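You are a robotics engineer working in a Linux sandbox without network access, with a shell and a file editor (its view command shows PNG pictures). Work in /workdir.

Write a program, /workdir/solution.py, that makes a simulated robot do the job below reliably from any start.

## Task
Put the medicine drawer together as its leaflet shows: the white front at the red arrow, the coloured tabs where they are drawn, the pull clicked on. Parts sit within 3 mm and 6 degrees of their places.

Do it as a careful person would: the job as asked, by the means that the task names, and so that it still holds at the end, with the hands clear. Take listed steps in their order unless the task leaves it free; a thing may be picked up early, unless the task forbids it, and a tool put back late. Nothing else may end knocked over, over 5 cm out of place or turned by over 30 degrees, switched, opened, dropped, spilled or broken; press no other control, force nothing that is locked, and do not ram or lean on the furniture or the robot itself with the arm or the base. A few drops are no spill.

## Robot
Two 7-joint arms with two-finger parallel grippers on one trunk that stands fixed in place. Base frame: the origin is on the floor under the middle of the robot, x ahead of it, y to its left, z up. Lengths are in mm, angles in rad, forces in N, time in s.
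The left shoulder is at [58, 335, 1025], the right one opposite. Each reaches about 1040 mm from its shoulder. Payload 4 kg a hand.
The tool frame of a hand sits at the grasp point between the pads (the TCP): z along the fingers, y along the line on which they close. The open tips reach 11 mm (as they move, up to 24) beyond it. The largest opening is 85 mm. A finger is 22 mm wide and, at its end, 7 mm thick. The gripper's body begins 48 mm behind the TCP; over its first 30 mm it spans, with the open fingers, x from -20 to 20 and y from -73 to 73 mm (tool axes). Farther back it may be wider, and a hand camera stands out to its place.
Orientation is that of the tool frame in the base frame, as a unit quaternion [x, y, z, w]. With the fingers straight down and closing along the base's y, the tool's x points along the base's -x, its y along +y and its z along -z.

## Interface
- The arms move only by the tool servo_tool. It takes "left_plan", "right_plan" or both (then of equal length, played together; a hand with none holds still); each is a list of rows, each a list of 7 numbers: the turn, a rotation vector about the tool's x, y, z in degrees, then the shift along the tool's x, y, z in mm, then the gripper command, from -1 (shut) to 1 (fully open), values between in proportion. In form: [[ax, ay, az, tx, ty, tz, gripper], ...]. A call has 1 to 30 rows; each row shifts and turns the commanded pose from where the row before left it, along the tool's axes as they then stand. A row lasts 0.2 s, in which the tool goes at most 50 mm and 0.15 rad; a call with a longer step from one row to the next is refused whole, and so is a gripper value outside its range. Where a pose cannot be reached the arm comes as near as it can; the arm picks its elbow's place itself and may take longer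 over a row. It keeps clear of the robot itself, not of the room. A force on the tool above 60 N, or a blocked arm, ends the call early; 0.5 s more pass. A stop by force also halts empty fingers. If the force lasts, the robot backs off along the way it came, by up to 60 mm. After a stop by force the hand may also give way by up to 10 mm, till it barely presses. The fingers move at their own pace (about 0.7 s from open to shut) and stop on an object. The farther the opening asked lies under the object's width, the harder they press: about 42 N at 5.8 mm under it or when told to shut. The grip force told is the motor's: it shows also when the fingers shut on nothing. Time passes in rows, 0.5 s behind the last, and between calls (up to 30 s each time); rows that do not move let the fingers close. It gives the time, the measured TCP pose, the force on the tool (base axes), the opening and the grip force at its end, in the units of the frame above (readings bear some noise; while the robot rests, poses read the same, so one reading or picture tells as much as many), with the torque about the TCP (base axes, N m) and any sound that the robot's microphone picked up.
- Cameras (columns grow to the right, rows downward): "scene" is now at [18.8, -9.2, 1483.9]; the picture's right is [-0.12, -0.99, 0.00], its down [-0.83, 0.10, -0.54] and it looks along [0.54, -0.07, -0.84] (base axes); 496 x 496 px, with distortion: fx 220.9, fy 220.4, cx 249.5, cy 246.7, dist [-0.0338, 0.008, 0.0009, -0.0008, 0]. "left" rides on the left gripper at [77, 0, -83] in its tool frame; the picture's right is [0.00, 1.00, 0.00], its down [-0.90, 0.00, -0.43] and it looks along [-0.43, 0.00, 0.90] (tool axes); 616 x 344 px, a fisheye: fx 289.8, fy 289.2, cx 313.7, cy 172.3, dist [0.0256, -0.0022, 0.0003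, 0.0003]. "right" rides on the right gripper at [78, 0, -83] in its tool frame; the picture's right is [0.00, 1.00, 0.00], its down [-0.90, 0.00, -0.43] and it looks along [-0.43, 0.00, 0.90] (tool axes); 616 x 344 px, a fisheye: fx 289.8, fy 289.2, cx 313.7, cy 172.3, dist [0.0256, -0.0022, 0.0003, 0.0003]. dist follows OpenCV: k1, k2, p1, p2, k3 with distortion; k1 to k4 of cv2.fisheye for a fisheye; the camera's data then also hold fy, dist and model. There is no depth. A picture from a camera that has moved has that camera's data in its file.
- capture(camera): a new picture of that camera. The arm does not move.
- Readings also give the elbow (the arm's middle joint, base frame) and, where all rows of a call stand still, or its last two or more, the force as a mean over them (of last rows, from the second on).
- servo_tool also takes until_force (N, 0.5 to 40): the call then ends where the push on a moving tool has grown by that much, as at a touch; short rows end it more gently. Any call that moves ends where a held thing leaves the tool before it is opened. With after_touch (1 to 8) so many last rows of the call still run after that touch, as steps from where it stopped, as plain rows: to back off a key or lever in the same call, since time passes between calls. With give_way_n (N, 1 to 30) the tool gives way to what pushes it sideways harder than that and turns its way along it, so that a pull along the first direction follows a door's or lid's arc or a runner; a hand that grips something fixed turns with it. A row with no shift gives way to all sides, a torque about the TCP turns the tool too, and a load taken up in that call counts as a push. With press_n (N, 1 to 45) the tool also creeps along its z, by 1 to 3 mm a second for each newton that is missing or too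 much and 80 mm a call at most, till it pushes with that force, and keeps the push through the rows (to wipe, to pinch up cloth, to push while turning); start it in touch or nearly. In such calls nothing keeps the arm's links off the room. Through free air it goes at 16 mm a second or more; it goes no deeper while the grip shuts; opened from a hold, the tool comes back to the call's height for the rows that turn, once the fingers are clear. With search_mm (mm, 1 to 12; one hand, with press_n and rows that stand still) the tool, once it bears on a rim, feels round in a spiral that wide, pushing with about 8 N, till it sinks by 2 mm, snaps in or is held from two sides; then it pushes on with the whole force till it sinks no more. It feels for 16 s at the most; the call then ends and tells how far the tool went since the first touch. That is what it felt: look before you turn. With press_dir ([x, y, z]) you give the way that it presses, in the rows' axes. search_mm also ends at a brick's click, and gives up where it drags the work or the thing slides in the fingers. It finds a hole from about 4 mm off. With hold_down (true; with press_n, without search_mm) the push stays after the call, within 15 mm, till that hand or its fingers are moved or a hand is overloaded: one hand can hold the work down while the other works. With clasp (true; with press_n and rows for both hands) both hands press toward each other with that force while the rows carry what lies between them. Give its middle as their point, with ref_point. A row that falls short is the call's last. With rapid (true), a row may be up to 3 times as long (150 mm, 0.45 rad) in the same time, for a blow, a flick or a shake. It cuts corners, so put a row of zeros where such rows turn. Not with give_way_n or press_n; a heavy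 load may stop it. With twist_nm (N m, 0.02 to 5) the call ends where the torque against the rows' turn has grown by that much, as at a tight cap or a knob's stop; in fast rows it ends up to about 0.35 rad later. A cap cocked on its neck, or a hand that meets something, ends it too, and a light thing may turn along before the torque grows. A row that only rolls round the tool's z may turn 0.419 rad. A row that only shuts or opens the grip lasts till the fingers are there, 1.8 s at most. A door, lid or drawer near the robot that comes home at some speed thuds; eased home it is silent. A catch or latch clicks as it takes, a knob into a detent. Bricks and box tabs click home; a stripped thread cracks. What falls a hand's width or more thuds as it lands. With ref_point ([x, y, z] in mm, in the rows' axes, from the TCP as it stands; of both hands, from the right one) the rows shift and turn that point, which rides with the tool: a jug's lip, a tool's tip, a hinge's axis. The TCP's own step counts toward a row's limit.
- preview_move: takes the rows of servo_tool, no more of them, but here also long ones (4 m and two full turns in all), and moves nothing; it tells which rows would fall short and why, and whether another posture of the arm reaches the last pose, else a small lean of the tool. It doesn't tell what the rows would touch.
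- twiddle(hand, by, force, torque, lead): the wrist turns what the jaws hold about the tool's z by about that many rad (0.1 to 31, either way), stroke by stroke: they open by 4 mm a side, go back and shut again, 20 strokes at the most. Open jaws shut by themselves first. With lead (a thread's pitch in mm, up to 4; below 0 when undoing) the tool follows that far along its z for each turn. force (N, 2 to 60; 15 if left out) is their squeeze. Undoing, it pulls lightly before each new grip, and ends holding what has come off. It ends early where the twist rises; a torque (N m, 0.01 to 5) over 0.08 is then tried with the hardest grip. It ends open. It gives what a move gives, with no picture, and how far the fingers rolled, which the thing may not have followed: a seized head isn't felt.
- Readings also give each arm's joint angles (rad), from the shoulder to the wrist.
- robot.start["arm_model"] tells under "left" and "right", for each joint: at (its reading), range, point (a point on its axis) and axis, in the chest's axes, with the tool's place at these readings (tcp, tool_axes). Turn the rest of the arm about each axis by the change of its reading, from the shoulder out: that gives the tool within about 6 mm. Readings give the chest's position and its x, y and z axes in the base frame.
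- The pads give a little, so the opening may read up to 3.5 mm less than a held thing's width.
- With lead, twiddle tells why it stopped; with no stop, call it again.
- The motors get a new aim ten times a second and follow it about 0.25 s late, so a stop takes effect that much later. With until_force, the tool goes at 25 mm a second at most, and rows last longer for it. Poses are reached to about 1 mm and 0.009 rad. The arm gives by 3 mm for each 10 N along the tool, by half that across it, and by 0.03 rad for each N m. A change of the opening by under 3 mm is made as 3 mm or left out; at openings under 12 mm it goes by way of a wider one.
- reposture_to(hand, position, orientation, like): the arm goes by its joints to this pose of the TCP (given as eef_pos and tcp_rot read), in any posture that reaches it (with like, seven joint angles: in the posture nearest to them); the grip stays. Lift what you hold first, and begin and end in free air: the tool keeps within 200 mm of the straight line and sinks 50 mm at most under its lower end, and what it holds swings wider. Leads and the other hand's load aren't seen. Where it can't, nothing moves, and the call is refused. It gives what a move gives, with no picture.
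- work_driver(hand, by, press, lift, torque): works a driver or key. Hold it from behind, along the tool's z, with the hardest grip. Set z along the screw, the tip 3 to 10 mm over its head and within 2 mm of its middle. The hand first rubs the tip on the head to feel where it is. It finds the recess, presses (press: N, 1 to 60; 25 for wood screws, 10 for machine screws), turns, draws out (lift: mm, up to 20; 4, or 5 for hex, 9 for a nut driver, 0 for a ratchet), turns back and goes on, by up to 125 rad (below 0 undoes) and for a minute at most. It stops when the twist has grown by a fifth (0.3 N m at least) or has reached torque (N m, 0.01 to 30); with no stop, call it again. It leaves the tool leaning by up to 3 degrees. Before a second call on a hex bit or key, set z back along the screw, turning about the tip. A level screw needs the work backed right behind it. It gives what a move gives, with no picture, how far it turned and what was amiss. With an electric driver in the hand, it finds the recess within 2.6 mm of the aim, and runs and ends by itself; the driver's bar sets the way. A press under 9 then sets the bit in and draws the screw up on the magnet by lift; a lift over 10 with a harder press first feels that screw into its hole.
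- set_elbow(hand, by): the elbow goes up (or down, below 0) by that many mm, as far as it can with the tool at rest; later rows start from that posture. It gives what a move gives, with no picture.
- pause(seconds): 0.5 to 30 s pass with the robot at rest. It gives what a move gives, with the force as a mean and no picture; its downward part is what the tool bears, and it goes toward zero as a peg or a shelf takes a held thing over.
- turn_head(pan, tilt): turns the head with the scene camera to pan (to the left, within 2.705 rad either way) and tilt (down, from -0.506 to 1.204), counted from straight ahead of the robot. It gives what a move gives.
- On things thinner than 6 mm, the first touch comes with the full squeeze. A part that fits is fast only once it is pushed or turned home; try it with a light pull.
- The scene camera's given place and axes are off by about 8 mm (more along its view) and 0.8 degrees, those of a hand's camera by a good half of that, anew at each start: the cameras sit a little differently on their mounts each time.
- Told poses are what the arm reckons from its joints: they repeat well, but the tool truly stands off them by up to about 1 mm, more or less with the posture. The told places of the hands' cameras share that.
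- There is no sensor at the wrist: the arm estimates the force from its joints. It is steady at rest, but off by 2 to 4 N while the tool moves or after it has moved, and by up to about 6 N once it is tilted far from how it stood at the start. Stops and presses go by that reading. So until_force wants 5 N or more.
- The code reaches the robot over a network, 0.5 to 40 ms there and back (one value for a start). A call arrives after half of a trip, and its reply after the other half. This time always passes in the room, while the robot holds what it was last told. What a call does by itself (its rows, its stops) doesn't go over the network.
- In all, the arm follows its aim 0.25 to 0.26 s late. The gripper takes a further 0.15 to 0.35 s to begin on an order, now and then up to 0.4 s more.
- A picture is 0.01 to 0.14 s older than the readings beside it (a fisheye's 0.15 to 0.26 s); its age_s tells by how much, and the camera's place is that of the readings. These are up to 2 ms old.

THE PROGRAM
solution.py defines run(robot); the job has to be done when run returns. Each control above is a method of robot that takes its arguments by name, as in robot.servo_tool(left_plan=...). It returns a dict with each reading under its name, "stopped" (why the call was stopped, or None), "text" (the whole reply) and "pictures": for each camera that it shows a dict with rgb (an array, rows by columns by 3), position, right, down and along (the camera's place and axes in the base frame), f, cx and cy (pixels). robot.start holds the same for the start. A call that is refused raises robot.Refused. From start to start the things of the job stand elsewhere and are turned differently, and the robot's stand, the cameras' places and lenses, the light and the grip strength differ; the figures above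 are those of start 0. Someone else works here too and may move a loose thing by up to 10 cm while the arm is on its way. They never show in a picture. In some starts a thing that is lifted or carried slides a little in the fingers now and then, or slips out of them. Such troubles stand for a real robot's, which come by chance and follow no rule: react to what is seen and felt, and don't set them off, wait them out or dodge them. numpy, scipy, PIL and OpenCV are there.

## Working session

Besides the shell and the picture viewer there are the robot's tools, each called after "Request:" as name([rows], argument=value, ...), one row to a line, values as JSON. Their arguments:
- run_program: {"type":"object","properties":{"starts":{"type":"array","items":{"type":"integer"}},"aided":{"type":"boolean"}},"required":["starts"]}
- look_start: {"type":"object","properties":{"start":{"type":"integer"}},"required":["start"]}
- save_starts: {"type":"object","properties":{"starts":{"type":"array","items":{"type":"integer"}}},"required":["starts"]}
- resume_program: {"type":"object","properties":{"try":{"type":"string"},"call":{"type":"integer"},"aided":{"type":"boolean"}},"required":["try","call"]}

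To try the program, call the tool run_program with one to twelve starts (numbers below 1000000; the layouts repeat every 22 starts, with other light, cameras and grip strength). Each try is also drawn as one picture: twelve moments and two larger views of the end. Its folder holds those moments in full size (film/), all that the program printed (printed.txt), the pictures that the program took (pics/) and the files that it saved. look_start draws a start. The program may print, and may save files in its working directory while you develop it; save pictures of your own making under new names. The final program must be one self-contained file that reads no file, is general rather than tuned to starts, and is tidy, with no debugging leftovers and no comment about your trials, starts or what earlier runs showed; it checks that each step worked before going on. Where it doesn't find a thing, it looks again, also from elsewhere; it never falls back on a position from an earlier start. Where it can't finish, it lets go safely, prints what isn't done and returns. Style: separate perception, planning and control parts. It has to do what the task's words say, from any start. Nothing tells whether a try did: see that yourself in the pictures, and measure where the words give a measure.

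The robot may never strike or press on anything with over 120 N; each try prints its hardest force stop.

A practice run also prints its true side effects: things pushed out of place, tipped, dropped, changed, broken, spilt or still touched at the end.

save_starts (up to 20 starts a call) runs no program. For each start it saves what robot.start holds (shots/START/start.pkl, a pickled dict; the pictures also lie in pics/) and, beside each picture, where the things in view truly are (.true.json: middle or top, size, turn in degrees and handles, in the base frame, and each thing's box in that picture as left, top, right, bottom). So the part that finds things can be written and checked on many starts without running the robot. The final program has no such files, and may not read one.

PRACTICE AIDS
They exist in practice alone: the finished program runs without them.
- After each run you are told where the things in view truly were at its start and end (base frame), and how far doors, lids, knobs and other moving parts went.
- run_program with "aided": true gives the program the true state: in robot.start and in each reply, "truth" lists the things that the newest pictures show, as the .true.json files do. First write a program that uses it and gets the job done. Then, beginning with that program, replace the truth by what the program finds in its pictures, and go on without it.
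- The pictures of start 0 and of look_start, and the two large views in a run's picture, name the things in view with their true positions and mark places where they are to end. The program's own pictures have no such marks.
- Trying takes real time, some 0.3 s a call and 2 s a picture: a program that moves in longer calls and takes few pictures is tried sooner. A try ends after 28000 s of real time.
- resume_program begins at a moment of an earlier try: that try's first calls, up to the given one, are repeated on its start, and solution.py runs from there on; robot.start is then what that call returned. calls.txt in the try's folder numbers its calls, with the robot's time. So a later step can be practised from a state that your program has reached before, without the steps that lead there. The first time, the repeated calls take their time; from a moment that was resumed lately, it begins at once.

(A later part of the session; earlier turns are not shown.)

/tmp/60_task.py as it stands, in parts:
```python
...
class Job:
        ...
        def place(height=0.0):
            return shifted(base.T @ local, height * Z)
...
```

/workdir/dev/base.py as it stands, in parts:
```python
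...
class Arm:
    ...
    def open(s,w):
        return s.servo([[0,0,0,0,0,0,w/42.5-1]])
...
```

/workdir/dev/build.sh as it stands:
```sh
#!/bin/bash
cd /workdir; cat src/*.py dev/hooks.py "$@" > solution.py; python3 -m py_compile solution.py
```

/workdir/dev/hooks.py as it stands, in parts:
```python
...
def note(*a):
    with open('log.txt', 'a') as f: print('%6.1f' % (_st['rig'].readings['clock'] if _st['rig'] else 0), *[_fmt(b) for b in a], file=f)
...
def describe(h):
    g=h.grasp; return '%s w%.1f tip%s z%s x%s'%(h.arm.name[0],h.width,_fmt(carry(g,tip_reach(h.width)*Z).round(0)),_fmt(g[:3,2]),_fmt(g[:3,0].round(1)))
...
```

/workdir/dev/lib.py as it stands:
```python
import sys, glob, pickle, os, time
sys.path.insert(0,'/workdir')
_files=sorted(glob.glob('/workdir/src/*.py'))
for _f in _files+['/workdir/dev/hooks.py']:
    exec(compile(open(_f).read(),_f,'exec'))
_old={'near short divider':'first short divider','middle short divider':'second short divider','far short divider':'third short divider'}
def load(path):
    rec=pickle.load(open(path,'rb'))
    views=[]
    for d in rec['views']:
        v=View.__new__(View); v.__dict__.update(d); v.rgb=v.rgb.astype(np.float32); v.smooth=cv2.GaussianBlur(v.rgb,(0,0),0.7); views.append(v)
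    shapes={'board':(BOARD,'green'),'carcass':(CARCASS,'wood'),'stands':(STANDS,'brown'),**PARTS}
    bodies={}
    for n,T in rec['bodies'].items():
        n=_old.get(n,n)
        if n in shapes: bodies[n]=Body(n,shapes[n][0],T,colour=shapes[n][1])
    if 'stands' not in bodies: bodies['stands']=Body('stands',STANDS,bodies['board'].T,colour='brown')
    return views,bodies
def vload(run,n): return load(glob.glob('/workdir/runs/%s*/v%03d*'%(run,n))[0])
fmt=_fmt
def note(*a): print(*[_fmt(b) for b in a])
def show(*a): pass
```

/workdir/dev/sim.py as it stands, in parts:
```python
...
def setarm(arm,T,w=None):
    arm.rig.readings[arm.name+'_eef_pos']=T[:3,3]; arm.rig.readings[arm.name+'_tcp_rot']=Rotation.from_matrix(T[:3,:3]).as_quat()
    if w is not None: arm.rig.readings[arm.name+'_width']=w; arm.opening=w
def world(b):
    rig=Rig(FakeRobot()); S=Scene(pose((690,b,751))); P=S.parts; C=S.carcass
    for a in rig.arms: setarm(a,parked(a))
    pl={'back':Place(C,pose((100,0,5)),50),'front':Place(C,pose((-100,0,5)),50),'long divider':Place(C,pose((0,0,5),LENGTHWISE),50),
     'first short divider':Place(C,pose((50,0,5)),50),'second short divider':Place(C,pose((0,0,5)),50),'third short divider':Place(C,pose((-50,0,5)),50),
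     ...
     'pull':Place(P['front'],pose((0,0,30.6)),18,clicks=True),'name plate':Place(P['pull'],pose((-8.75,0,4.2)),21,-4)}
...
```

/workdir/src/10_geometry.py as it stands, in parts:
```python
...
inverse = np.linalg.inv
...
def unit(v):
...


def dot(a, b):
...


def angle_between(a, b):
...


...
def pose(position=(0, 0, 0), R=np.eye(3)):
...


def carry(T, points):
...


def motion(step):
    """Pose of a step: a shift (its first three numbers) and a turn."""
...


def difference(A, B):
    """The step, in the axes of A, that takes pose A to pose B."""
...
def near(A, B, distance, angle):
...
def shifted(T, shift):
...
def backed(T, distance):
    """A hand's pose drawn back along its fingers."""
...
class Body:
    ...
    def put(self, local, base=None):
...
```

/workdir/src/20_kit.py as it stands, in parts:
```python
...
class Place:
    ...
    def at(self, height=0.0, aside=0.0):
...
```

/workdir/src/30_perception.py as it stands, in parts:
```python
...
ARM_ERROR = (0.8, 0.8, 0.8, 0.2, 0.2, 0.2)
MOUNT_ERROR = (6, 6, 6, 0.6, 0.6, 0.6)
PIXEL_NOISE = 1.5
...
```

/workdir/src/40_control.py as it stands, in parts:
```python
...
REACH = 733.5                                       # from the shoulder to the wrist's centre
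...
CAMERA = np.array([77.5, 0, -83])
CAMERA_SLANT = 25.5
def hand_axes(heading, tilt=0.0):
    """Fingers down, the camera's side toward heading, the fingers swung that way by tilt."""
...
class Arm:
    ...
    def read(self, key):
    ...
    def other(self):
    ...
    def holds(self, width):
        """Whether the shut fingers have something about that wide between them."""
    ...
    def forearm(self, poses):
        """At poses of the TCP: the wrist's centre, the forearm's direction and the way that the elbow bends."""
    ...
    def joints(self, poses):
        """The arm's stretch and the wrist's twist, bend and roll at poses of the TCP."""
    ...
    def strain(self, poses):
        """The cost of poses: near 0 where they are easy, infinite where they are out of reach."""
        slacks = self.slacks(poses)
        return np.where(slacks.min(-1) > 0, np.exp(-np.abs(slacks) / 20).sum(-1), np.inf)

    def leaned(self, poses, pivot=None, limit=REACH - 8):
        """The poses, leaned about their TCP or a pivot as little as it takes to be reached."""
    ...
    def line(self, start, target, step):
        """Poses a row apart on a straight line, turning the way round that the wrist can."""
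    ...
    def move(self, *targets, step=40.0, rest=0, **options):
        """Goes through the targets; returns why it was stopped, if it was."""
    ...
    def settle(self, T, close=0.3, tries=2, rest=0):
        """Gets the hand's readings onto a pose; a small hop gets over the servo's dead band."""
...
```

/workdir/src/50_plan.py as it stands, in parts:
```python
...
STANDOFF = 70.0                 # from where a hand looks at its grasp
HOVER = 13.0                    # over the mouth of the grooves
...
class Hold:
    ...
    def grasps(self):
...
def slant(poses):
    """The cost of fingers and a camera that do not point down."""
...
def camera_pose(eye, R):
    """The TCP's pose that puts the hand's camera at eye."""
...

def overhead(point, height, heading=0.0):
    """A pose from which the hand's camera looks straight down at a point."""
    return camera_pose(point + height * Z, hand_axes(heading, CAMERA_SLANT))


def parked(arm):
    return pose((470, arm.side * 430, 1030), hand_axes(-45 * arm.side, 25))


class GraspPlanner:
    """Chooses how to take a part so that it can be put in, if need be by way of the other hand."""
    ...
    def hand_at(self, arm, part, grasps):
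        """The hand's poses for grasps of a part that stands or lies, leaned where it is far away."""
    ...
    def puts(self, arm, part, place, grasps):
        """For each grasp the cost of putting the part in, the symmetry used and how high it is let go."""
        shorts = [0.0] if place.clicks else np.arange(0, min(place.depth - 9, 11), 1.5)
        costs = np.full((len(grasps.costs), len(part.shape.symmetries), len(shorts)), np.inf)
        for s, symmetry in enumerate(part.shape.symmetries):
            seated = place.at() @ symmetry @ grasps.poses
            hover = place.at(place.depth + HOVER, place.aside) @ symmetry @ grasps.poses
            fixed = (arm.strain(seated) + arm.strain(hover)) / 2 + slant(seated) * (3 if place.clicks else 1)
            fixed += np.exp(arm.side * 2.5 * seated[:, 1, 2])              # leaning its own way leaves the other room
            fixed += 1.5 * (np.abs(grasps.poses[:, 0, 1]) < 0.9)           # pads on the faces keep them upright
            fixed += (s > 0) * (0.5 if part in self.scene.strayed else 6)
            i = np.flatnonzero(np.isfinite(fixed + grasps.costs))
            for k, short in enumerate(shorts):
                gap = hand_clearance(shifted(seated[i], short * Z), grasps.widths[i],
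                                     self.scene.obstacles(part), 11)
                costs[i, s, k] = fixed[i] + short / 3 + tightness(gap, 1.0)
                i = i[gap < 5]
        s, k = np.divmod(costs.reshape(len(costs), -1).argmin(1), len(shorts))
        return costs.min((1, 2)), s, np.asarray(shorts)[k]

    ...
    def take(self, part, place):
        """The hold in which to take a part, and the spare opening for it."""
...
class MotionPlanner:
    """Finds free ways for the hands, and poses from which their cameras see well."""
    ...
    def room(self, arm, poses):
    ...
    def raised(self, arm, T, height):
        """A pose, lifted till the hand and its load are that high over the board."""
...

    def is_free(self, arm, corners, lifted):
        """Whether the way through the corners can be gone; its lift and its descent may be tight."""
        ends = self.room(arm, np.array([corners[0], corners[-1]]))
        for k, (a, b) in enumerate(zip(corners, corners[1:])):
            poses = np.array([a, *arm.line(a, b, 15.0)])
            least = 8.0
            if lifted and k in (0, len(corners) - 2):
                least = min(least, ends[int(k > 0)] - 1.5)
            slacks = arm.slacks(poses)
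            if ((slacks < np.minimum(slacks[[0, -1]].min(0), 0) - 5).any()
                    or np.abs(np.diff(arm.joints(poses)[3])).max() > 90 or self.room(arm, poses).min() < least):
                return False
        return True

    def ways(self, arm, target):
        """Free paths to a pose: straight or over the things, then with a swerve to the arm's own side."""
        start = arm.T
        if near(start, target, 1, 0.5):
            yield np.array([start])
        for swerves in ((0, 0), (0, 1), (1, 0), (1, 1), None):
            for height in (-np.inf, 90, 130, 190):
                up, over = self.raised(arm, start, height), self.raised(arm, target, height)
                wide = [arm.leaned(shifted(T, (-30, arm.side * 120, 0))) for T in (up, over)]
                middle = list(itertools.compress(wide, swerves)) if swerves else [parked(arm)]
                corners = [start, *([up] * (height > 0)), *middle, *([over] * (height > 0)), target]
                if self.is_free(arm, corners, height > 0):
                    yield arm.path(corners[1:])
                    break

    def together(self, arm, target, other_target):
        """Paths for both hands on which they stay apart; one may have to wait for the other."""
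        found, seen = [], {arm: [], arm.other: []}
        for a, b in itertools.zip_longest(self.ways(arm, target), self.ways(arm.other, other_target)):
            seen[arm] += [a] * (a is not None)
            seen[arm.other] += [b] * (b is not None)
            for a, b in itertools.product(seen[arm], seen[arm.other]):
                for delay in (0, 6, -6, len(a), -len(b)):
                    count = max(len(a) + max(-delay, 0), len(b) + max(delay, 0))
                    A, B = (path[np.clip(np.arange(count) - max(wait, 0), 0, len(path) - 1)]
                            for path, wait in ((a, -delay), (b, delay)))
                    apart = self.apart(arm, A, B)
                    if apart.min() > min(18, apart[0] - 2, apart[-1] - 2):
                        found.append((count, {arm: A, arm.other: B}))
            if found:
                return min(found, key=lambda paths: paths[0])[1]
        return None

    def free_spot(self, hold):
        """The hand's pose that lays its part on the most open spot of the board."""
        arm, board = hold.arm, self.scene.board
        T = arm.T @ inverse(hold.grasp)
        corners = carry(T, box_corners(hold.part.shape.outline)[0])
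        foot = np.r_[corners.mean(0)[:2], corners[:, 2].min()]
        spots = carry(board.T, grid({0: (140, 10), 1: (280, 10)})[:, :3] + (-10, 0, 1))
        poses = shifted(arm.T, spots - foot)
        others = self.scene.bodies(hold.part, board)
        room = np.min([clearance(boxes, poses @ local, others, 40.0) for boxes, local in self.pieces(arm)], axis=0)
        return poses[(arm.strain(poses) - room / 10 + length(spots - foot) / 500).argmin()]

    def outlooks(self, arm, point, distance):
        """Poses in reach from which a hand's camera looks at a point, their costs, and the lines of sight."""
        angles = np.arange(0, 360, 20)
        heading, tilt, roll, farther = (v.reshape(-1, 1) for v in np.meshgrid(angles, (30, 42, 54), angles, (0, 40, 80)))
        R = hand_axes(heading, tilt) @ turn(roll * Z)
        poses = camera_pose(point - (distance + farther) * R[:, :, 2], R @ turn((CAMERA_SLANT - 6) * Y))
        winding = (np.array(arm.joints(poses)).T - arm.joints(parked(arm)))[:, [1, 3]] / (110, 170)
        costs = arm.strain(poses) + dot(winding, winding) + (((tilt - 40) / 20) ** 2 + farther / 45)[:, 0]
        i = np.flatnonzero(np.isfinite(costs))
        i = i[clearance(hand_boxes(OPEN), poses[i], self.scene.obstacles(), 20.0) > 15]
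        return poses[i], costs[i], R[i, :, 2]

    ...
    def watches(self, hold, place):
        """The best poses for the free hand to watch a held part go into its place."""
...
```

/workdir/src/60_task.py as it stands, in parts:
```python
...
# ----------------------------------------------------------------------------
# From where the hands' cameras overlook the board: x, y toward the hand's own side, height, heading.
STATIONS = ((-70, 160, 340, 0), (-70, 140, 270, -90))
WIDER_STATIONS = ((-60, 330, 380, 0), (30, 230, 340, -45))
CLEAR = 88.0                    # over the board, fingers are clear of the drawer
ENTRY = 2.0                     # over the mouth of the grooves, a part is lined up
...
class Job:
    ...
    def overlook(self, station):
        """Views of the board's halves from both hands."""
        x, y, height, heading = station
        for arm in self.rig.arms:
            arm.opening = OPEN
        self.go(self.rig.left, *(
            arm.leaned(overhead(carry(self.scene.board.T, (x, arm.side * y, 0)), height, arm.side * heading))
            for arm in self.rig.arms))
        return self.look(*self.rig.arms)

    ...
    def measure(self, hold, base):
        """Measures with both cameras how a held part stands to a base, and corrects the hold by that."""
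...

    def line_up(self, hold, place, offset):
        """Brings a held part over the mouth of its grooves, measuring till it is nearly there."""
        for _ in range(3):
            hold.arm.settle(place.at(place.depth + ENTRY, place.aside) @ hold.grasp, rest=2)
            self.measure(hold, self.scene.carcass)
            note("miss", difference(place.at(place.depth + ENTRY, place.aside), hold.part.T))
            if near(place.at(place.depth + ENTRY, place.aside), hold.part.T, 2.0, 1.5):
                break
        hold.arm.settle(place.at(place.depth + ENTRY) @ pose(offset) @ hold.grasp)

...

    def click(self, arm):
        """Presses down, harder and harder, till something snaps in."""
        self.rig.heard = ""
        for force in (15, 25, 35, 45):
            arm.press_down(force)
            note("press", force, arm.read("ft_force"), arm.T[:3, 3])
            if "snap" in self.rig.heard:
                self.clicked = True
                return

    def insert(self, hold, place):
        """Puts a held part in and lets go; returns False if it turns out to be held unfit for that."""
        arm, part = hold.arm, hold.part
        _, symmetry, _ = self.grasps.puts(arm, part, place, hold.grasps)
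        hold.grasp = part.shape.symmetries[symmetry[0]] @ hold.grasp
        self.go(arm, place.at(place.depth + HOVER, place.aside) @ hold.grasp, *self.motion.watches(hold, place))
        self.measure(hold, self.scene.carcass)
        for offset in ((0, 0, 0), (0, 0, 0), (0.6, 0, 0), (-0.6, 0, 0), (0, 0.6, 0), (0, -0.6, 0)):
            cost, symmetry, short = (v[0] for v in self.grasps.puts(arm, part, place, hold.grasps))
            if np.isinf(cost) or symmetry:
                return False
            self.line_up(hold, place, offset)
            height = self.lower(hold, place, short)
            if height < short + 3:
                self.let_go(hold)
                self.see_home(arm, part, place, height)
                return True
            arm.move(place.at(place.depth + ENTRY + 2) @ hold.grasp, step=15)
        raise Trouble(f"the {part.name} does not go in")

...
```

View /workdir/runs/020_start7/film.png

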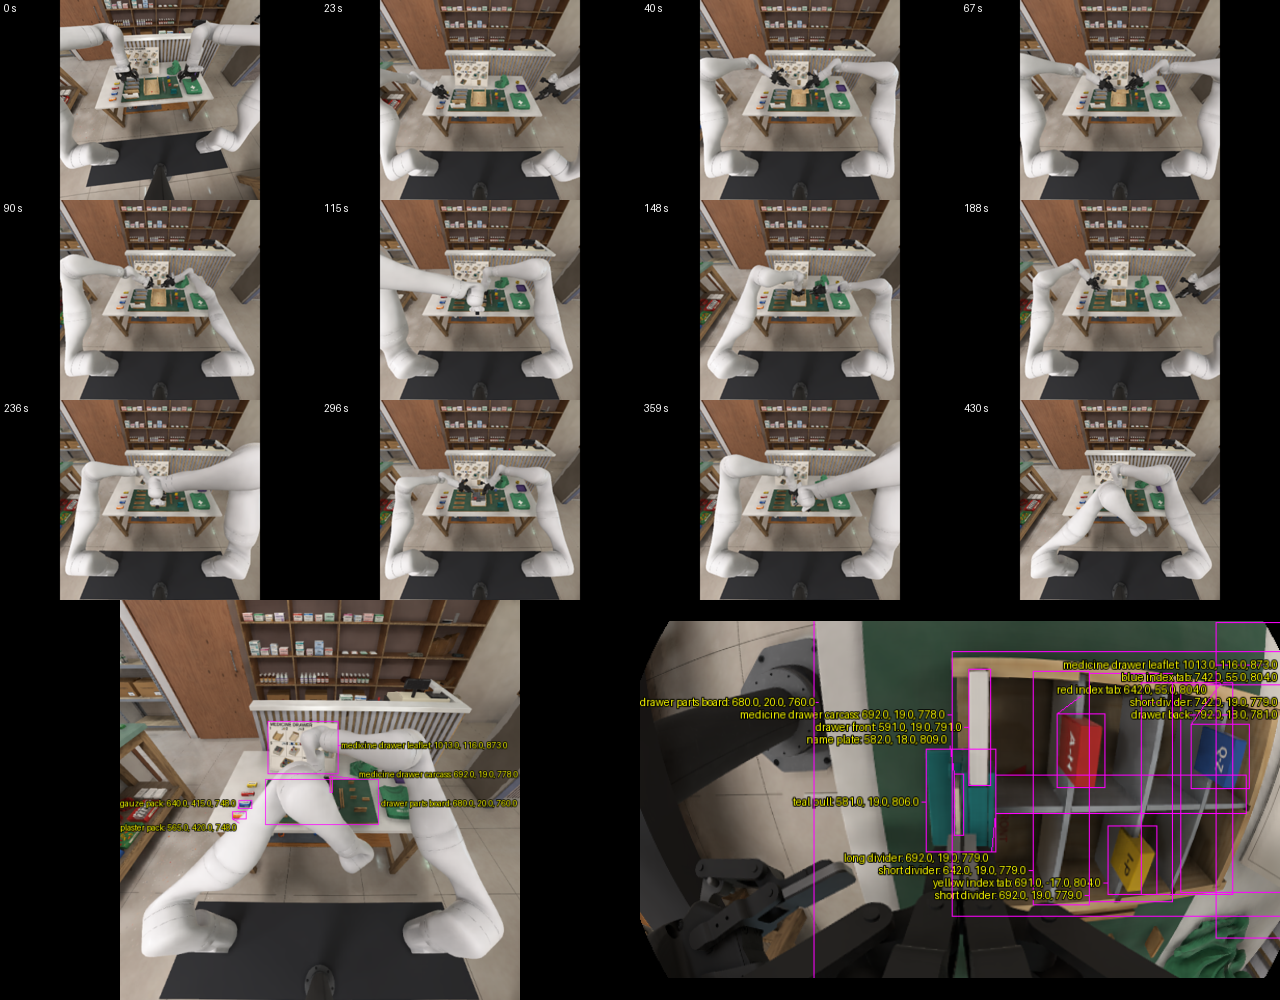

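```bash
cd /workdir && cat > dev/ed.py <<'EOF'
def sub(f,a,b):
    f='/workdir/src/'+{'G':'10_geometry','K':'20_kit','V':'30_perception','F':'32_search','S':'35_scene','C':'40_control','P':'50_plan','T':'60_task'}[f]+'.py'
    s=open(f).read(); assert s.count(a)==1,(f,a,s.count(a)); open(f,'w').write(s.replace(a,b))
def between(f,a,b,new):
    f='/workdir/src/'+{'G':'10_geometry','K':'20_kit','V':'30_perception','F':'32_search','S':'35_scene','C':'40_control','P':'50_plan','T':'60_task'}[f]+'.py'
    s=open(f).read(); assert s.count(a)==1,(f,a,s.count(a)); i=s.index(a); j=s.index(b,i+1) if b else len(s); open(f,'w').write(s[:i]+new+s[j:])
EOF
cd dev && python3 - <<'EOF'
from ed import *
between('P','    def ways(self, arm, target):','    def free_spot','''    def ways(self, arm, target):
        """Free paths to a pose: straight or over the things, then by drawing back and by swerves to the arm's side."""
        if near(arm.T, target, 1, 0.5):
            yield np.array([arm.T])
        for swerves, back in itertools.product(((0, 0), (0, 1), (1, 0), (1, 1), None), (0, STANDOFF)):
            start, end = (arm.leaned(backed(T, back), limit=REACH) for T in (arm.T, target))
            for height in (-np.inf, 90, 130, 190):
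                up, over = self.raised(arm, start, height), self.raised(arm, end, height)
                wide = [arm.leaned(shifted(T, (-30, arm.side * 120, 0))) for T in (up, over)]
                middle = list(itertools.compress(wide, swerves)) if swerves else [parked(arm)]
                corners = [arm.T]
                for T in (start, up, *middle, over, end, target):
                    corners += [] if near(T, corners[-1], 0.01, 0.01) else [T]
                if len(corners) > 1 and self.is_free(arm, corners):
                    yield arm.path(corners[1:])
                    break

    def together(self, arm, target, other_target):
        """Paths for both hands on which they stay apart; one may have to wait for the other."""
        found, own, others = [], [], []
        for a, b in itertools.zip_longest(self.ways(arm, target), self.ways(arm.other, other_target)):
            pairs = [(earlier, b) for earlier in own if b is not None]
            others += [b] * (b is not None)
            pairs += [(a, other) for other in others if a is not None]
            own += [a] * (a is not None)
            for a, b in pairs:
                for delay in (0, 6, -6, len(a), -len(b)):
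                    count = max(len(a) + max(-delay, 0), len(b) + max(delay, 0))
                    A, B = (path[np.clip(np.arange(count) - max(wait, 0), 0, len(path) - 1)]
                            for path, wait in ((a, -delay), (b, delay)))
                    apart = self.apart(arm, A, B)
                    lack = max(min(18, apart[0] - 2, apart[-1] - 2) - apart.min(), 0)
                    if lack == 0 or apart.min() > 6:
                        found.append((lack, count, {arm: A, arm.other: B}))
            if any(lack == 0 for lack, _, _ in found):
                break
        return min(found, key=lambda paths: paths[:2])[2] if found else None

''')
between('P','    def is_free(self, arm, corners, lifted):','    def ways(','''    def is_free(self, arm, corners):
        """Whether the way through the corners can be gone; where it starts or ends in a tight spot, it may not get tighter."""
        ends = self.room(arm, np.array([corners[0], corners[-1]]))
        for k, (a, b) in enumerate(zip(corners, corners[1:])):
            poses = np.array([a, *arm.line(a, b, 15.0)])
            least, shift = 8.0, unit((b - a)[:3, 3])
            plumb = abs(shift[2]) > 0.999 or (arm not in self.holds and abs(shift @ a[:3, 2]) > 0.999)
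            for end, leg in zip(ends, (0, len(corners) - 2)):
                least = min(least, end - 1.5) if k == leg and plumb else min(least, end - 0.1) if k == leg and end > 4 else least
            slacks = arm.slacks(poses)
            if ((slacks < np.minimum(slacks[[0, -1]].min(0), 0) - 5).any()
                    or np.abs(np.diff(arm.joints(poses)[3])).max() > 90 or self.room(arm, poses).min() < least):
                return False
        return True

''')
sub('P','''        costs = arm.strain(poses) + dot(winding, winding) + (''','''        crossing = np.exp(-arm.side * arm.forearm(poses)[0][:, 1] / 70)
        costs = arm.strain(poses) + dot(winding, winding) + crossing + (''')
sub('P','''def overhead(point, height, heading=0.0):
    """A pose from which the hand's camera looks straight down at a point."""
    return camera_pose(point + height * Z, hand_axes(heading, CAMERA_SLANT))''','''def overhead(eye, heading, lean):
    """A pose from which the hand's camera looks down, leaning toward a heading."""
    return camera_pose(eye, hand_axes(heading, CAMERA_SLANT + lean))''')
sub('C','np.exp(-np.abs(slacks) / 20).sum(-1), np.inf)','np.exp(-np.abs(slacks)[..., None] / (20, 9)).dot((1, 4)).sum(-1), np.inf)')
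sub('T','''x, y toward the hand's own side, height, heading.
STATIONS = ((-70, 160, 340, 0), (-70, 140, 270, -90))
WIDER_STATIONS = ((-60, 330, 380, 0), (30, 230, 340, -45))''','''x, y toward the hand's own side, height, heading, lean.
STATIONS = ((-70, 160, 340, 0, 0), (-50, 300, 270, -90, 32))
WIDER_STATIONS = ((-60, 330, 380, 0, 0), (30, 230, 340, -45, 10))''')
sub('T','x, y, height, heading = station','x, y, height, heading, lean = station')
sub('T','arm.side * y, 0)), height, arm.side * heading))','arm.side * y, height)), arm.side * heading, lean))')
sub('V','MOUNT_ERROR = (6, 6, 6,','MOUNT_ERROR = (5, 5, 8,')
sub('S','> 0.62:','> 0.55:')
EOF
cat > t7.py <<'EOF'
from sim import *
import sys
for b in [int(a) for a in sys.argv[1:]] or (70,20,-30,-80):
    rig,S,pl=world(b); G=GraspPlanner(S,rig.arms); holds={}; M=MotionPlanner(S,holds); L,R=rig.arms
    def go(arm,T,*Os):
        for k,O in enumerate(Os or [parked(arm.other)]):
            r=M.together(arm,T,O)
            if r: setarm(arm,T,arm.opening); setarm(arm.other,O,arm.other.opening); return '%d%s'%(len(r[arm]),'!'*k)
        print('FAIL'); setarm(arm,T); setarm(arm.other,O); return 'FAIL'
    print(b,[go(L,*(a.leaned(overhead(carry(S.board.T,(x,a.side*y,h)),a.side*hd,ln)) for a in rig.arms)) for x,y,h,hd,ln in STATIONS+WIDER_STATIONS])
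    for n,p in pl.items():
        part=S.parts[n]; t=time.time(); h,sp=G.take(part,p); a=h.arm; a.opening=h.width+sp
        T=G.hand_at(a,part,h.grasps)[0]; r1=go(a,a.leaned(backed(T,STANDOFF)))
        c,s,short=G.puts(a,part,p,h.grasps); holds[a]=h
        setarm(a,a.leaned(shifted(T,22*Z),limit=REACH),h.width)
        H=p.at(p.depth+HOVER,p.aside); r2=go(a,H@h.grasp,*M.watches(h,p)); W=a.other.T
        print(' ',n[:8],describe(h),sp,short,'%.1f'%c[0],'eye',fmt((carry(W,CAMERA)-p.at(p.depth)[:3,3]).round()),r1,r2,'slack %.0f'%a.slacks(H@h.grasp).min(),'%.1fs'%(time.time()-t))
        holds.clear(); part.put(p.local,p.base); setarm(a,p.at(short[0])@h.grasp,h.width+11); setarm(a,M.raised(a,a.T,CLEAR))
    print(go(L,parked(L)))
EOF
python3 t7.py | grep -v plans | sed 's/\.00//g'
```

```text
70 ['11', '19', '19', '10']
  back l w8.0 tip[0 14 39] z[0 -0.71 -0.71] x[0 -0.70 0.70] 12.0 [0.] 3.3 eye [-84 -70 200] 10 15 slack 2 0.7s
  front l w8.0 tip[0 -1 30] z[0 -0.26 -0.97] x[0 -1 0.30] 22.0 [0.] 0.7 eye [89 -153 139] 15 16 slack 77 0.9s
  long div l w4.0 tip[0 0 25] z[0 -0.26 -0.97] x[0 -1 0.30] 22.0 [0.] 1.2 eye [34 -190 150] 16 15 slack 74 1.1s
  first sh l w4.0 tip[0 -33 29] z[0 -0.50 -0.87] x[0 -0.90 0.50] 22.0 [0.] 0.6 eye [-227 -83 186] 17 26 slack 81 0.9s
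  second s l w4.0 tip[0 -33 29] z[0 -0.50 -0.87] x[0 -0.90 0.50] 22.0 [0.] 0.6 eye [-227 -83 186] 26 26 slack 83 0.7s
  third sh l w4.0 tip[0 -24 25] z[0 -0.26 -0.97] x[0 -1 0.30] 22.0 [0.] 0.8 eye [-227 -83 186] 26 26 slack 90 0.6s
  red tab r w10.8 tip[0 2 22] z[0 0.26 -0.97] x[0 1 0.30] 22.0 [0.] 0.8 eye [70 121 112] 20 13 slack 88 1.0s
  yellow t r w10.8 tip[0 2 13] z[0 0.50 -0.87] x[0 0.90 0.50] 22.0 [0.] 1.0 eye [-25 140 168] 13 11 slack 89 0.5s
  blue tab r w10.8 tip[0 6 27] z[0 0.71 -0.71] x[0 0.70 0.70] 22.0 [0.] 0.9 eye [-20 114 138] 11 13 slack 85 0.4s
  pull l w14.6 tip[0 -2 29] z[0 -0.26 -0.97] x[0 -1 0.30] 22.0 [0.] 1.1 eye [91 -158 142] 17 16 slack 76 1.0s
  name pla r w2.0 tip[0 0 30] z[0 -0 -1] x[0 1 -0] 22.0 [7.5] 4.3 eye [-146 0 116] 14 60! slack 74 2.0s
51
20 ['9', '19', '19', '10']
  back l w8.0 tip[0 27 50] z[0 -0.87 -0.50] x[0 -0.50 0.90] 22.0 [0.] 2.7 eye [-103 -37 200] 12 14 slack 21 0.5s
  front r w8.0 tip[0 1 30] z[0 0.26 -0.97] x[0 1 0.30] 22.0 [0.] 0.7 eye [89 153 139] 15 13 slack 82 0.6s
  long div l w4.0 tip[0 0 25] z[0 -0.26 -0.97] x[0 -1 0.30] 22.0 [0.] 1.2 eye [34 -190 150] 19 15 slack 82 0.7s
  first sh r w4.0 tip[0 -22 29] z[0 0.50 -0.87] x[0 0.90 0.50] 22.0 [0.] 0.6 eye [-84 70 200] 14 12 slack 80 0.7s
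  second s l w4.0 tip[0 -33 29] z[0 -0.50 -0.87] x[0 -0.90 0.50] 22.0 [0.] 0.6 eye [-242 0 186] 15 20 slack 88 0.7s
  third sh l w4.0 tip[0 -33 29] z[0 -0.50 -0.87] x[0 -0.90 0.50] 22.0 [0.] 0.7 eye [-242 0 186] 20 20 slack 76 0.5s
  red tab r w10.8 tip[0 2 22] z[0 0.26 -0.97] x[0 1 0.30] 22.0 [0.] 0.8 eye [70 121 112] 15 13 slack 97 0.7s
  yellow t r w10.8 tip[0 2 22] z[0 0.26 -0.97] x[0 1 0.30] 22.0 [0.] 0.8 eye [30 170 135] 13 15 slack 86 0.5s
  blue tab r w10.8 tip[0 -5 9] z[0 0.50 -0.87] x[0 0.90 0.50] 22.0 [0.] 1.0 eye [-20 114 138] 15 13 slack 80 0.4s
  pull l w14.6 tip[0 -2 29] z[0 -0.26 -0.97] x[0 -1 0.30] 22.0 [0.] 1.1 eye [-201 -73 166] 16 29 slack 78 0.6s
  name pla r w2.0 tip[0 0 30] z[0 -0 -1] x[0 1 -0] 22.0 [7.5] 4.3 eye [-198 72 163] 22 26 slack 85 1.1s
26
-30 ['10', '19', '19', '10']
  back r w8.0 tip[0 -27 50] z[0 0.87 -0.50] x[0 0.50 0.90] 22.0 [0.] 2.9 eye [-103 37 200] 12 14 slack 20 0.4s
  front r w8.0 tip[0 1 30] z[0 0.26 -0.97] x[0 1 0.30] 22.0 [0.] 0.7 eye [89 153 139] 14 16 slack 78 0.5s
  long div r w4.0 tip[0 0 25] z[0 -0.26 -0.97] x[0 -1 0.30] 22.0 [0.] 1.2 eye [34 190 150] 16 15 slack 80 0.7s
  first sh r w4.0 tip[0 -22 29] z[0 0.50 -0.87] x[0 0.90 0.50] 22.0 [0.] 0.6 eye [89 153 139] 17 13 slack 81 0.6s
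  second s l w4.0 tip[0 -33 29] z[0 -0.50 -0.87] x[0 -0.90 0.50] 22.0 [0.] 0.6 eye [-242 0 186] 14 23 slack 93 0.6s
  third sh l w4.0 tip[0 -33 29] z[0 -0.50 -0.87] x[0 -0.90 0.50] 22.0 [0.] 0.7 eye [-242 0 186] 23 23 slack 77 0.5s
  red tab r w10.8 tip[0 2 22] z[0 0.26 -0.97] x[0 1 0.30] 22.0 [0.] 0.8 eye [70 121 112] 17 13 slack 93 0.6s
  yellow t r w10.8 tip[0 2 22] z[0 0.26 -0.97] x[0 1 0.30] 22.0 [0.] 0.8 eye [30 170 135] 13 15 slack 91 0.5s
  blue tab r w10.8 tip[0 8 26] z[0 0.50 -0.87] x[0 0.90 0.50] 22.0 [0.] 0.6 eye [24 138 112] 15 14 slack 80 0.4s
  pull r w14.6 tip[0 2 29] z[0 0.26 -0.97] x[0 1 0.30] 22.0 [0.] 1.1 eye [-201 73 166] 14 29 slack 78 0.6s
  name pla r w2.0 tip[0 0 30] z[0 -0 -1] x[0 1 -0] 22.0 [7.5] 4.3 eye [-198 72 163] 29 26 slack 93 1.1s
26
-80 ['11', '19', '19', '10']
  back r w8.0 tip[0 -14 39] z[0 0.71 -0.71] x[0 0.70 0.70] 12.0 [0.] 3.4 eye [-103 37 200] 11 15 slack 2 0.4s
  front r w8.0 tip[0 1 30] z[0 0.26 -0.97] x[0 1 0.30] 22.0 [0.] 0.7 eye [89 153 139] 15 16 slack 76 0.6s
  long div r w4.0 tip[0 -0 21] z[0 -0 -1] x[0 -1 0] 22.0 [0.] 1.3 eye [34 190 150] 16 13 slack 68 0.7s
  first sh r w4.0 tip[0 33 29] z[0 0.50 -0.87] x[0 0.90 0.50] 22.0 [0.] 0.6 eye [-227 83 186] 17 26 slack 81 0.6s
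  second s l w4.0 tip[0 -33 29] z[0 -0.50 -0.87] x[0 -0.90 0.50] 22.0 [0.] 0.6 eye [-242 0 186] 20 23 slack 96 0.6s
  third sh l w4.0 tip[0 -33 29] z[0 -0.50 -0.87] x[0 -0.90 0.50] 22.0 [0.] 0.7 eye [-242 0 186] 23 23 slack 80 0.5s
  red tab r w10.8 tip[0 2 22] z[0 0.26 -0.97] x[0 1 0.30] 22.0 [0.] 0.8 eye [70 121 112] 17 14 slack 89 0.6s
  yellow t r w10.8 tip[0 2 22] z[0 0.26 -0.97] x[0 1 0.30] 22.0 [0.] 0.8 eye [30 170 135] 14 15 slack 92 0.5s
  blue tab r w10.8 tip[0 2 22] z[0 0.26 -0.97] x[0 1 0.30] 22.0 [0.] 0.9 eye [24 138 112] 15 15 slack 61 0.4s
  pull r w14.6 tip[0 2 29] z[0 0.26 -0.97] x[0 1 0.30] 22.0 [0.] 1.1 eye [75 130 177] 15 14 slack 76 0.5s
  name pla r w2.0 tip[0 0 30] z[0 -0 -1] x[0 1 -0] 22.0 [7.5] 4.3 eye [-198 72 163] 14 26 slack 97 1.0s
26
```

```bash
cd /workdir/dev && python3 - <<'EOF'
from ed import *
sub('P','''def parked(arm):''','''def holding(arm, T, grasp):
    """The hand's pose that holds a part at T, leaned about the part's foot where it is far away."""
    return arm.leaned(T @ grasp, T[:3, 3], REACH - 1.5)


def parked(arm):''')
sub('P','''            seated = place.at() @ symmetry @ grasps.poses
            hover = place.at(place.depth + HOVER, place.aside) @ symmetry @ grasps.poses
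            fixed = (arm.strain(seated) + arm.strain(hover)) / 2 + slant(seated) * (3 if place.clicks else 1)
''','''            seated = place.at() @ symmetry @ grasps.poses
            fixed = slant(seated) * (3 if place.clicks else 1)
            for height, most in ((0, 0.7), (place.depth, 1.2)):
                poses = holding(arm, place.at(height), symmetry @ grasps.poses)
                lean = angle_between(poses[:, :3, 2], seated[:, :3, 2])
                fixed += arm.strain(poses) / 2 + np.where(lean < most, 6 * lean / most, np.inf)
''')
between('T','    def line_up(self','    def click(self','''    def line_up(self, hold, place):
        """Brings a held part over the mouth of its grooves, measuring till it is nearly there."""
        for _ in range(3):
            hold.arm.settle(holding(hold.arm, place.at(place.depth + ENTRY, place.aside), hold.grasp), rest=2)
            self.measure(hold, self.scene.carcass)
            note("miss", difference(place.at(place.depth + ENTRY, place.aside), hold.part.T))
            if near(place.at(place.depth + ENTRY, place.aside), hold.part.T, 2.0, 1.5):
                break

    def lower(self, hold, place, offset, short):
        """Lowers a lined up part by feel; returns how high over its seat it got."""
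        arm = hold.arm
        entry, inside, seat = (holding(arm, place.at(height) @ pose(offset), hold.grasp)
                               for height in (place.depth + ENTRY, place.depth - 5, short or -3))
        arm.settle(entry)
        if not arm.move(inside, step=1.0, until_force=6):
            arm.move(seat, until_force=10)
            if place.clicks:
                self.click(arm)
        note("lowered", difference(place.at(), arm.T @ inverse(hold.grasp)), arm.read("ft_force"))
        return difference(place.at(), arm.T @ inverse(hold.grasp))[2]

''')
sub('T','self.go(arm, place.at(place.depth + HOVER, place.aside) @ hold.grasp, *self.motion.watches(hold, place))','hover = holding(arm, place.at(place.depth + HOVER, place.aside), hold.grasp)\n        self.go(arm, hover, *self.motion.watches(hold, place))')
sub('T','''            self.line_up(hold, place, offset)
            height = self.lower(hold, place, short)''','''            self.line_up(hold, place)
            height = self.lower(hold, place, offset, short)''')
sub('T','arm.move(place.at(place.depth + ENTRY + 2) @ hold.grasp, step=15)','arm.move(holding(arm, place.at(place.depth + ENTRY + 2) @ pose(offset), hold.grasp), step=15)')
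EOF
sed -i 's/r2=go(a,H@h.grasp/r2=go(a,holding(a,H,h.grasp)/' t7.py; python3 t7.py | grep -E "back|FAIL" | sed 's/\.00//g'; cd ..; dev/build.sh
```

```text
  back l w8.0 tip[0 14 39] z[0 -0.71 -0.71] x[0 -0.70 0.70] 12.0 [0.] 2.3 eye [-84 -70 200] 10 15 slack 2 0.8s
  back l w8.0 tip[0 38 40] z[0 -0.71 -0.71] x[0 -0.70 0.70] 22.0 [0.] 3.3 eye [-103 -37 200] 10 14 slack -3 0.5s
  back r w8.0 tip[0 -38 40] z[0 0.71 -0.71] x[0 0.70 0.70] 22.0 [0.] 3.0 eye [-103 37 200] 11 14 slack -2 0.5s
  back r w8.0 tip[0 -14 39] z[0 0.71 -0.71] x[0 0.70 0.70] 12.0 [0.] 2.4 eye [-103 37 200] 11 15 slack 2 0.5s
```

Request:
run_program(starts=[0,1,3,4,5,6])

```text
start 0: the program ran to its end; ended at 594 s after 368 calls; force stops 0; side effects: med label is still touched; picture: runs/021_start0/film.png
truly, at the start (base frame, mm): drawer front middle [560.0, 225.0, 786.0], turned -90.0 degrees; drawer back middle [620.0, 225.0, 776.0], turned 90.0 degrees; long divider middle [680.0, -115.0, 774.0], turned 0.0 degrees; short divider middle [680.0, 225.0, 774.0], turned -90.0 degrees; red index tab middle [680.0, -180.0, 775.0], turned -90.0 degrees; short divider middle [800.0, 225.0, 774.0], turned -90.0 degrees; yellow index tab middle [740.0, -180.0, 775.0], turned -90.0 degrees; short divider middle [740.0, 225.0, 774.0], turned -90.0 degrees; blue index tab middle [800.0, -180.0, 775.0], turned -90.0 degrees; name plate middle [670.0, -248.0, 769.0], turned -90.0 degrees; teal pull middle [580.0, -205.0, 779.0], turned -90.0 degrees; plaster pack middle [565.0, 420.0, 748.0], turned -87.0 degrees; gauze pack middle [640.0, 415.0, 748.0], turned -94.0 degrees; ointment pack middle [715.0, 420.0, 748.0], turned -88.0 degrees
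truly, at the end (base frame, mm): drawer front middle [593.0, 22.0, 791.0], turned -90.0 degrees; drawer back middle [793.0, 24.0, 781.0], turned 90.0 degrees; long divider middle [693.0, 23.0, 779.0], turned 0.0 degrees; short divider middle [742.0, 24.0, 779.0], turned -90.0 degrees; red index tab middle [643.0, 60.0, 804.0], turned -90.0 degrees; short divider middle [643.0, 23.0, 779.0], turned -90.0 degrees; yellow index tab middle [693.0, -12.0, 804.0], turned -90.0 degrees; short divider middle [693.0, 23.0, 779.0], turned 90.0 degrees; blue index tab middle [742.0, 60.0, 804.0], turned -90.0 degrees; name plate middle [723.0, -218.0, 752.0], turned 57.0 degrees; teal pull middle [583.0, 22.0, 806.0], turned -90.0 degrees; folded green t-shirt middle [661.0, -425.0, 771.0], turned -89.0 degrees; folded green t-shirt middle [660.0, -434.0, 750.0], turned -91.0 degrees; medicine drawer carcass middle [693.0, 23.0, 778.0], turned -90.0 degrees; drawer parts board middle [682.0, 23.0, 760.0], turned -90.0 degrees; green t-shirt middle [964.0, -289.0, 777.0], its own corners (two of the hem, then the upper outer ends) [[884.0, -289.0, 742.0], [958.0, -278.0, 741.0], [1013.0, -383.0, 741.0], [910.0, -207.0, 741.0]], the middle of its top edge [1048.0, -303.0, 745.0], 19% lying open
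Try 1 for the second short divider: the part slipped out of the fingers.
Try 1 for the name plate: the part slipped out of the fingers.
Try 2 for the name plate: the part slipped out of the fingers.
Try 3 for the name plate: the fingers did not get hold of the name plate.
Try 4 for the name plate: the fingers did not get hold of the name plate.
Try 5 for the name plate: the part slipped out of the fingers.
Not finished: the part slipped out of the fingers.

start 1: the program ran to its end; ended at 393 s after 258 calls; force stops 0; side effects: none; picture: runs/021_start1/film.png
truly, at the start (base frame, mm): drawer front middle [560.0, 225.0, 786.0], turned -90.0 degrees; drawer back middle [620.0, 225.0, 776.0], turned 90.0 degrees; long divider middle [680.0, -115.0, 774.0], turned 0.0 degrees; short divider middle [680.0, 225.0, 774.0], turned -90.0 degrees; red index tab middle [680.0, -180.0, 775.0], turned -90.0 degrees; short divider middle [800.0, 225.0, 774.0], turned -90.0 degrees; yellow index tab middle [740.0, -180.0, 775.0], turned -90.0 degrees; short divider middle [740.0, 225.0, 774.0], turned -90.0 degrees; blue index tab middle [800.0, -180.0, 775.0], turned -90.0 degrees; name plate middle [670.0, -248.0, 769.0], turned -90.0 degrees; teal pull middle [580.0, -205.0, 779.0], turned -90.0 degrees; medicine drawer carcass middle [690.0, 20.0, 778.0], turned -90.0 degrees; drawer parts board middle [680.0, 20.0, 760.0], turned -90.0 degrees; plaster pack middle [565.0, 420.0, 748.0], turned -87.0 degrees; gauze pack middle [640.0, 415.0, 748.0], turned -94.0 degrees; ointment pack middle [715.0, 420.0, 748.0], turned -88.0 degrees
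truly, at the end (base frame, mm): drawer front middle [591.0, 19.0, 791.0], turned -90.0 degrees; drawer back middle [791.0, 20.0, 781.0], turned 90.0 degrees; long divider middle [691.0, 19.0, 779.0], turned 0.0 degrees; short divider middle [741.0, 20.0, 779.0], turned -90.0 degrees; red index tab middle [641.0, 55.0, 804.0], turned -89.0 degrees; short divider middle [641.0, 19.0, 779.0], turned -90.0 degrees; yellow index tab middle [692.0, -17.0, 804.0], turned -89.0 degrees; short divider middle [691.0, 20.0, 779.0], turned -90.0 degrees; blue index tab middle [741.0, 56.0, 804.0], turned -90.0 degrees; name plate middle [582.0, 19.0, 809.0], turned -90.0 degrees; teal pull middle [581.0, 19.0, 806.0], turned -90.0 degrees; plaster pack middle [565.0, 420.0, 748.0], turned -87.0 degrees; folded green t-shirt middle [661.0, -425.0, 771.0], turned -89.0 degrees; gauze pack middle [640.0, 415.0, 748.0], turned -94.0 degrees; folded green t-shirt middle [660.0, -434.0, 750.0], turned -91.0 degrees; ointment pack middle [715.0, 420.0, 748.0], turned -88.0 degrees
The drawer is put together.

start 3: the program ran to its end; ended at 364 s after 251 calls; force stops 0; side effects: none; picture: runs/021_start3/film.png
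truly, at the start (base frame, mm): drawer front middle [560.0, 225.0, 786.0], turned -90.0 degrees; drawer back middle [620.0, 225.0, 776.0], turned 90.0 degrees; long divider middle [680.0, -115.0, 774.0], turned 0.0 degrees; short divider middle [680.0, 225.0, 774.0], turned -90.0 degrees; red index tab middle [680.0, -180.0, 775.0], turned -90.0 degrees; short divider middle [800.0, 225.0, 774.0], turned -90.0 degrees; yellow index tab middle [740.0, -180.0, 775.0], turned -90.0 degrees; short divider middle [740.0, 225.0, 774.0], turned -90.0 degrees; blue index tab middle [800.0, -180.0, 775.0], turned -90.0 degrees; name plate middle [670.0, -248.0, 769.0], turned -90.0 degrees; teal pull middle [580.0, -205.0, 779.0], turned -90.0 degrees; folded green t-shirt middle [661.0, -425.0, 771.0], turned -89.0 degrees; medicine drawer carcass middle [690.0, 20.0, 778.0], turned -90.0 degrees; drawer parts board middle [680.0, 20.0, 760.0], turned -90.0 degrees; folded green t-shirt middle [660.0, -434.0, 750.0], turned -91.0 degrees
truly, at the end (base frame, mm): drawer front middle [590.0, 18.0, 791.0], turned -90.0 degrees; drawer back middle [790.0, 20.0, 781.0], turned 90.0 degrees; long divider middle [690.0, 19.0, 779.0], turned 0.0 degrees; short divider middle [741.0, 20.0, 779.0], turned -90.0 degrees; red index tab middle [640.0, 55.0, 804.0], turned -89.0 degrees; short divider middle [641.0, 19.0, 779.0], turned -90.0 degrees; yellow index tab middle [691.0, -17.0, 804.0], turned -90.0 degrees; short divider middle [691.0, 19.0, 779.0], turned -90.0 degrees; blue index tab middle [740.0, 56.0, 804.0], turned -91.0 degrees; name plate middle [581.0, 19.0, 809.0], turned -89.0 degrees; teal pull middle [580.0, 18.0, 806.0], turned -89.0 degrees; plaster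 pack middle [565.0, 420.0, 748.0], turned -87.0 degrees; folded green t-shirt middle [661.0, -425.0, 771.0], turned -89.0 degrees; gauze pack middle [640.0, 415.0, 748.0], turned -94.0 degrees; folded green t-shirt middle [660.0, -434.0, 750.0], turned -91.0 degrees; ointment pack middle [715.0, 420.0, 748.0], turned -88.0 degrees
The drawer is put together.

start 4: the program ran to its end; ended at 3 s after 1 calls; force stops 0; side effects: none; picture: runs/021_start4/film.png
truly, at the start (base frame, mm): drawer front middle [560.0, 225.0, 786.0], turned -90.0 degrees; drawer back middle [620.0, 225.0, 776.0], turned 90.0 degrees; long divider middle [680.0, -115.0, 774.0], turned 0.0 degrees; short divider middle [680.0, 225.0, 774.0], turned -90.0 degrees; red index tab middle [680.0, -180.0, 775.0], turned -90.0 degrees; short divider middle [800.0, 225.0, 774.0], turned -90.0 degrees; yellow index tab middle [740.0, -180.0, 775.0], turned -90.0 degrees; short divider middle [740.0, 225.0, 774.0], turned -90.0 degrees; blue index tab middle [800.0, -180.0, 775.0], turned -90.0 degrees; name plate middle [670.0, -248.0, 769.0], turned -90.0 degrees; teal pull middle [549.0, -202.0, 771.0], turned -46.0 degrees; folded green t-shirt middle [661.0, -425.0, 771.0], turned -89.0 degrees; folded green t-shirt middle [660.0, -434.0, 750.0], turned -91.0 degrees; medicine drawer carcass middle [690.0, 20.0, 778.0], turned -90.0 degrees; drawer parts board middle [680.0, 20.0, 760.0], turned -90.0 degrees; plaster pack middle [565.0, 420.0, 748.0], turned -87.0 degrees
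truly, at the end (base frame, mm): drawer front middle [560.0, 225.0, 786.0], turned -90.0 degrees; drawer back middle [620.0, 225.0, 776.0], turned 90.0 degrees; long divider middle [680.0, -115.0, 774.0], turned 0.0 degrees; short divider middle [680.0, 225.0, 774.0], turned -90.0 degrees; red index tab middle [680.0, -180.0, 775.0], turned -90.0 degrees; short divider middle [800.0, 225.0, 774.0], turned -90.0 degrees; yellow index tab middle [740.0, -180.0, 775.0], turned -90.0 degrees; short divider middle [740.0, 225.0, 774.0], turned -90.0 degrees; blue index tab middle [800.0, -180.0, 775.0], turned -90.0 degrees; name plate middle [670.0, -248.0, 769.0], turned -90.0 degrees; teal pull middle [549.0, -202.0, 771.0], turned -46.0 degrees; folded green t-shirt middle [661.0, -425.0, 771.0], turned -89.0 degrees; plaster pack middle [565.0, 420.0, 748.0], turned -87.0 degrees; folded green t-shirt middle [660.0, -434.0, 750.0], turned -91.0 degrees; gauze pack middle [640.0, 415.0, 748.0], turned -94.0 degrees; ointment pack middle [715.0, 420.0, 748.0], turned -88.0 degrees
Not finished: the left hand did not get to its place (out of reach).

start 5: the program ran to its end; ended at 502 s after 315 calls; force stops 0; side effects: none; picture: runs/021_start5/film.png
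truly, at the start (base frame, mm): drawer front middle [560.0, 275.0, 786.0], turned -90.0 degrees; drawer back middle [620.0, 275.0, 776.0], turned 90.0 degrees; long divider middle [680.0, -65.0, 774.0], turned 0.0 degrees; short divider middle [680.0, 275.0, 774.0], turned -90.0 degrees; red index tab middle [680.0, -130.0, 775.0], turned -90.0 degrees; short divider middle [800.0, 275.0, 774.0], turned -90.0 degrees; yellow index tab middle [740.0, -130.0, 775.0], turned -90.0 degrees; short divider middle [740.0, 275.0, 774.0], turned -90.0 degrees; blue index tab middle [800.0, -130.0, 775.0], turned -90.0 degrees; name plate middle [670.0, -198.0, 769.0], turned -90.0 degrees; teal pull middle [561.0, -173.0, 771.0], turned -67.0 degrees; folded green t-shirt middle [661.0, -375.0, 771.0], turned -89.0 degrees; folded green t-shirt middle [660.0, -384.0, 750.0], turned -91.0 degrees; medicine drawer carcass middle [690.0, 70.0, 778.0], turned -90.0 degrees; drawer parts board middle [680.0, 70.0, 760.0], turned -90.0 degrees
truly, at the end (base frame, mm): drawer front middle [591.0, 74.0, 791.0], turned -90.0 degrees; drawer back middle [791.0, 76.0, 781.0], turned 90.0 degrees; long divider middle [691.0, 75.0, 779.0], turned 0.0 degrees; short divider middle [741.0, 75.0, 779.0], turned -90.0 degrees; red index tab middle [641.0, 110.0, 804.0], turned -90.0 degrees; short divider middle [641.0, 74.0, 779.0], turned -90.0 degrees; yellow index tab middle [691.0, 38.0, 804.0], turned -90.0 degrees; short divider middle [691.0, 75.0, 779.0], turned -90.0 degrees; blue index tab middle [740.0, 112.0, 804.0], turned -90.0 degrees; name plate middle [582.0, 73.0, 809.0], turned -90.0 degrees; teal pull middle [581.0, 74.0, 806.0], turned -90.0 degrees; plaster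 pack middle [565.0, 470.0, 748.0], turned -87.0 degrees; folded green t-shirt middle [661.0, -375.0, 771.0], turned -89.0 degrees; gauze pack middle [640.0, 465.0, 748.0], turned -94.0 degrees; folded green t-shirt middle [660.0, -384.0, 750.0], turned -91.0 degrees; ointment pack middle [715.0, 470.0, 748.0], turned -88.0 degrees
Try 1 for the pull: the part slipped out of the fingers.
The drawer is put together.

start 6: the program ran to its end; ended at 456 s after 292 calls; force stops 0; side effects: none; picture: runs/021_start6/film.png
truly, at the start (base frame, mm): drawer front middle [560.0, 175.0, 786.0], turned -90.0 degrees; drawer back middle [620.0, 175.0, 776.0], turned 90.0 degrees; long divider middle [680.0, -165.0, 774.0], turned 0.0 degrees; short divider middle [680.0, 175.0, 774.0], turned -90.0 degrees; red index tab middle [680.0, -230.0, 775.0], turned -90.0 degrees; short divider middle [800.0, 175.0, 774.0], turned -90.0 degrees; yellow index tab middle [740.0, -230.0, 775.0], turned -90.0 degrees; short divider middle [740.0, 175.0, 774.0], turned -90.0 degrees; blue index tab middle [800.0, -230.0, 775.0], turned -90.0 degrees; name plate middle [670.0, -298.0, 769.0], turned -90.0 degrees; teal pull middle [576.0, -217.0, 775.0], turned -117.0 degrees; folded green t-shirt middle [661.0, -475.0, 771.0], turned -89.0 degrees; folded green t-shirt middle [660.0, -484.0, 750.0], turned -91.0 degrees; medicine drawer carcass middle [690.0, -30.0, 778.0], turned -90.0 degrees; plaster pack middle [565.0, 370.0, 748.0], turned -87.0 degrees; drawer parts board middle [680.0, -30.0, 760.0], turned -90.0 degrees
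truly, at the end (base frame, mm): drawer front middle [591.0, -28.0, 791.0], turned -90.0 degrees; drawer back middle [792.0, -28.0, 781.0], turned 90.0 degrees; long divider middle [691.0, -28.0, 779.0], turned 0.0 degrees; short divider middle [742.0, -28.0, 779.0], turned -90.0 degrees; red index tab middle [642.0, 7.0, 804.0], turned -89.0 degrees; short divider middle [642.0, -28.0, 779.0], turned -90.0 degrees; yellow index tab middle [692.0, -63.0, 804.0], turned -90.0 degrees; short divider middle [692.0, -28.0, 779.0], turned -90.0 degrees; blue index tab middle [741.0, 7.0, 804.0], turned -91.0 degrees; name plate middle [582.0, -27.0, 809.0], turned -90.0 degrees; teal pull middle [581.0, -28.0, 806.0], turned -90.0 degrees; plaster pack middle [565.0, 370.0, 748.0], turned -87.0 degrees; folded green t-shirt middle [661.0, -475.0, 771.0], turned -89.0 degrees; gauze pack middle [640.0, 365.0, 748.0], turned -94.0 degrees; folded green t-shirt middle [660.0, -484.0, 750.0], turned -91.0 degrees; ointment pack middle [715.0, 370.0, 748.0], turned -88.0 degrees
The drawer is put together.
```

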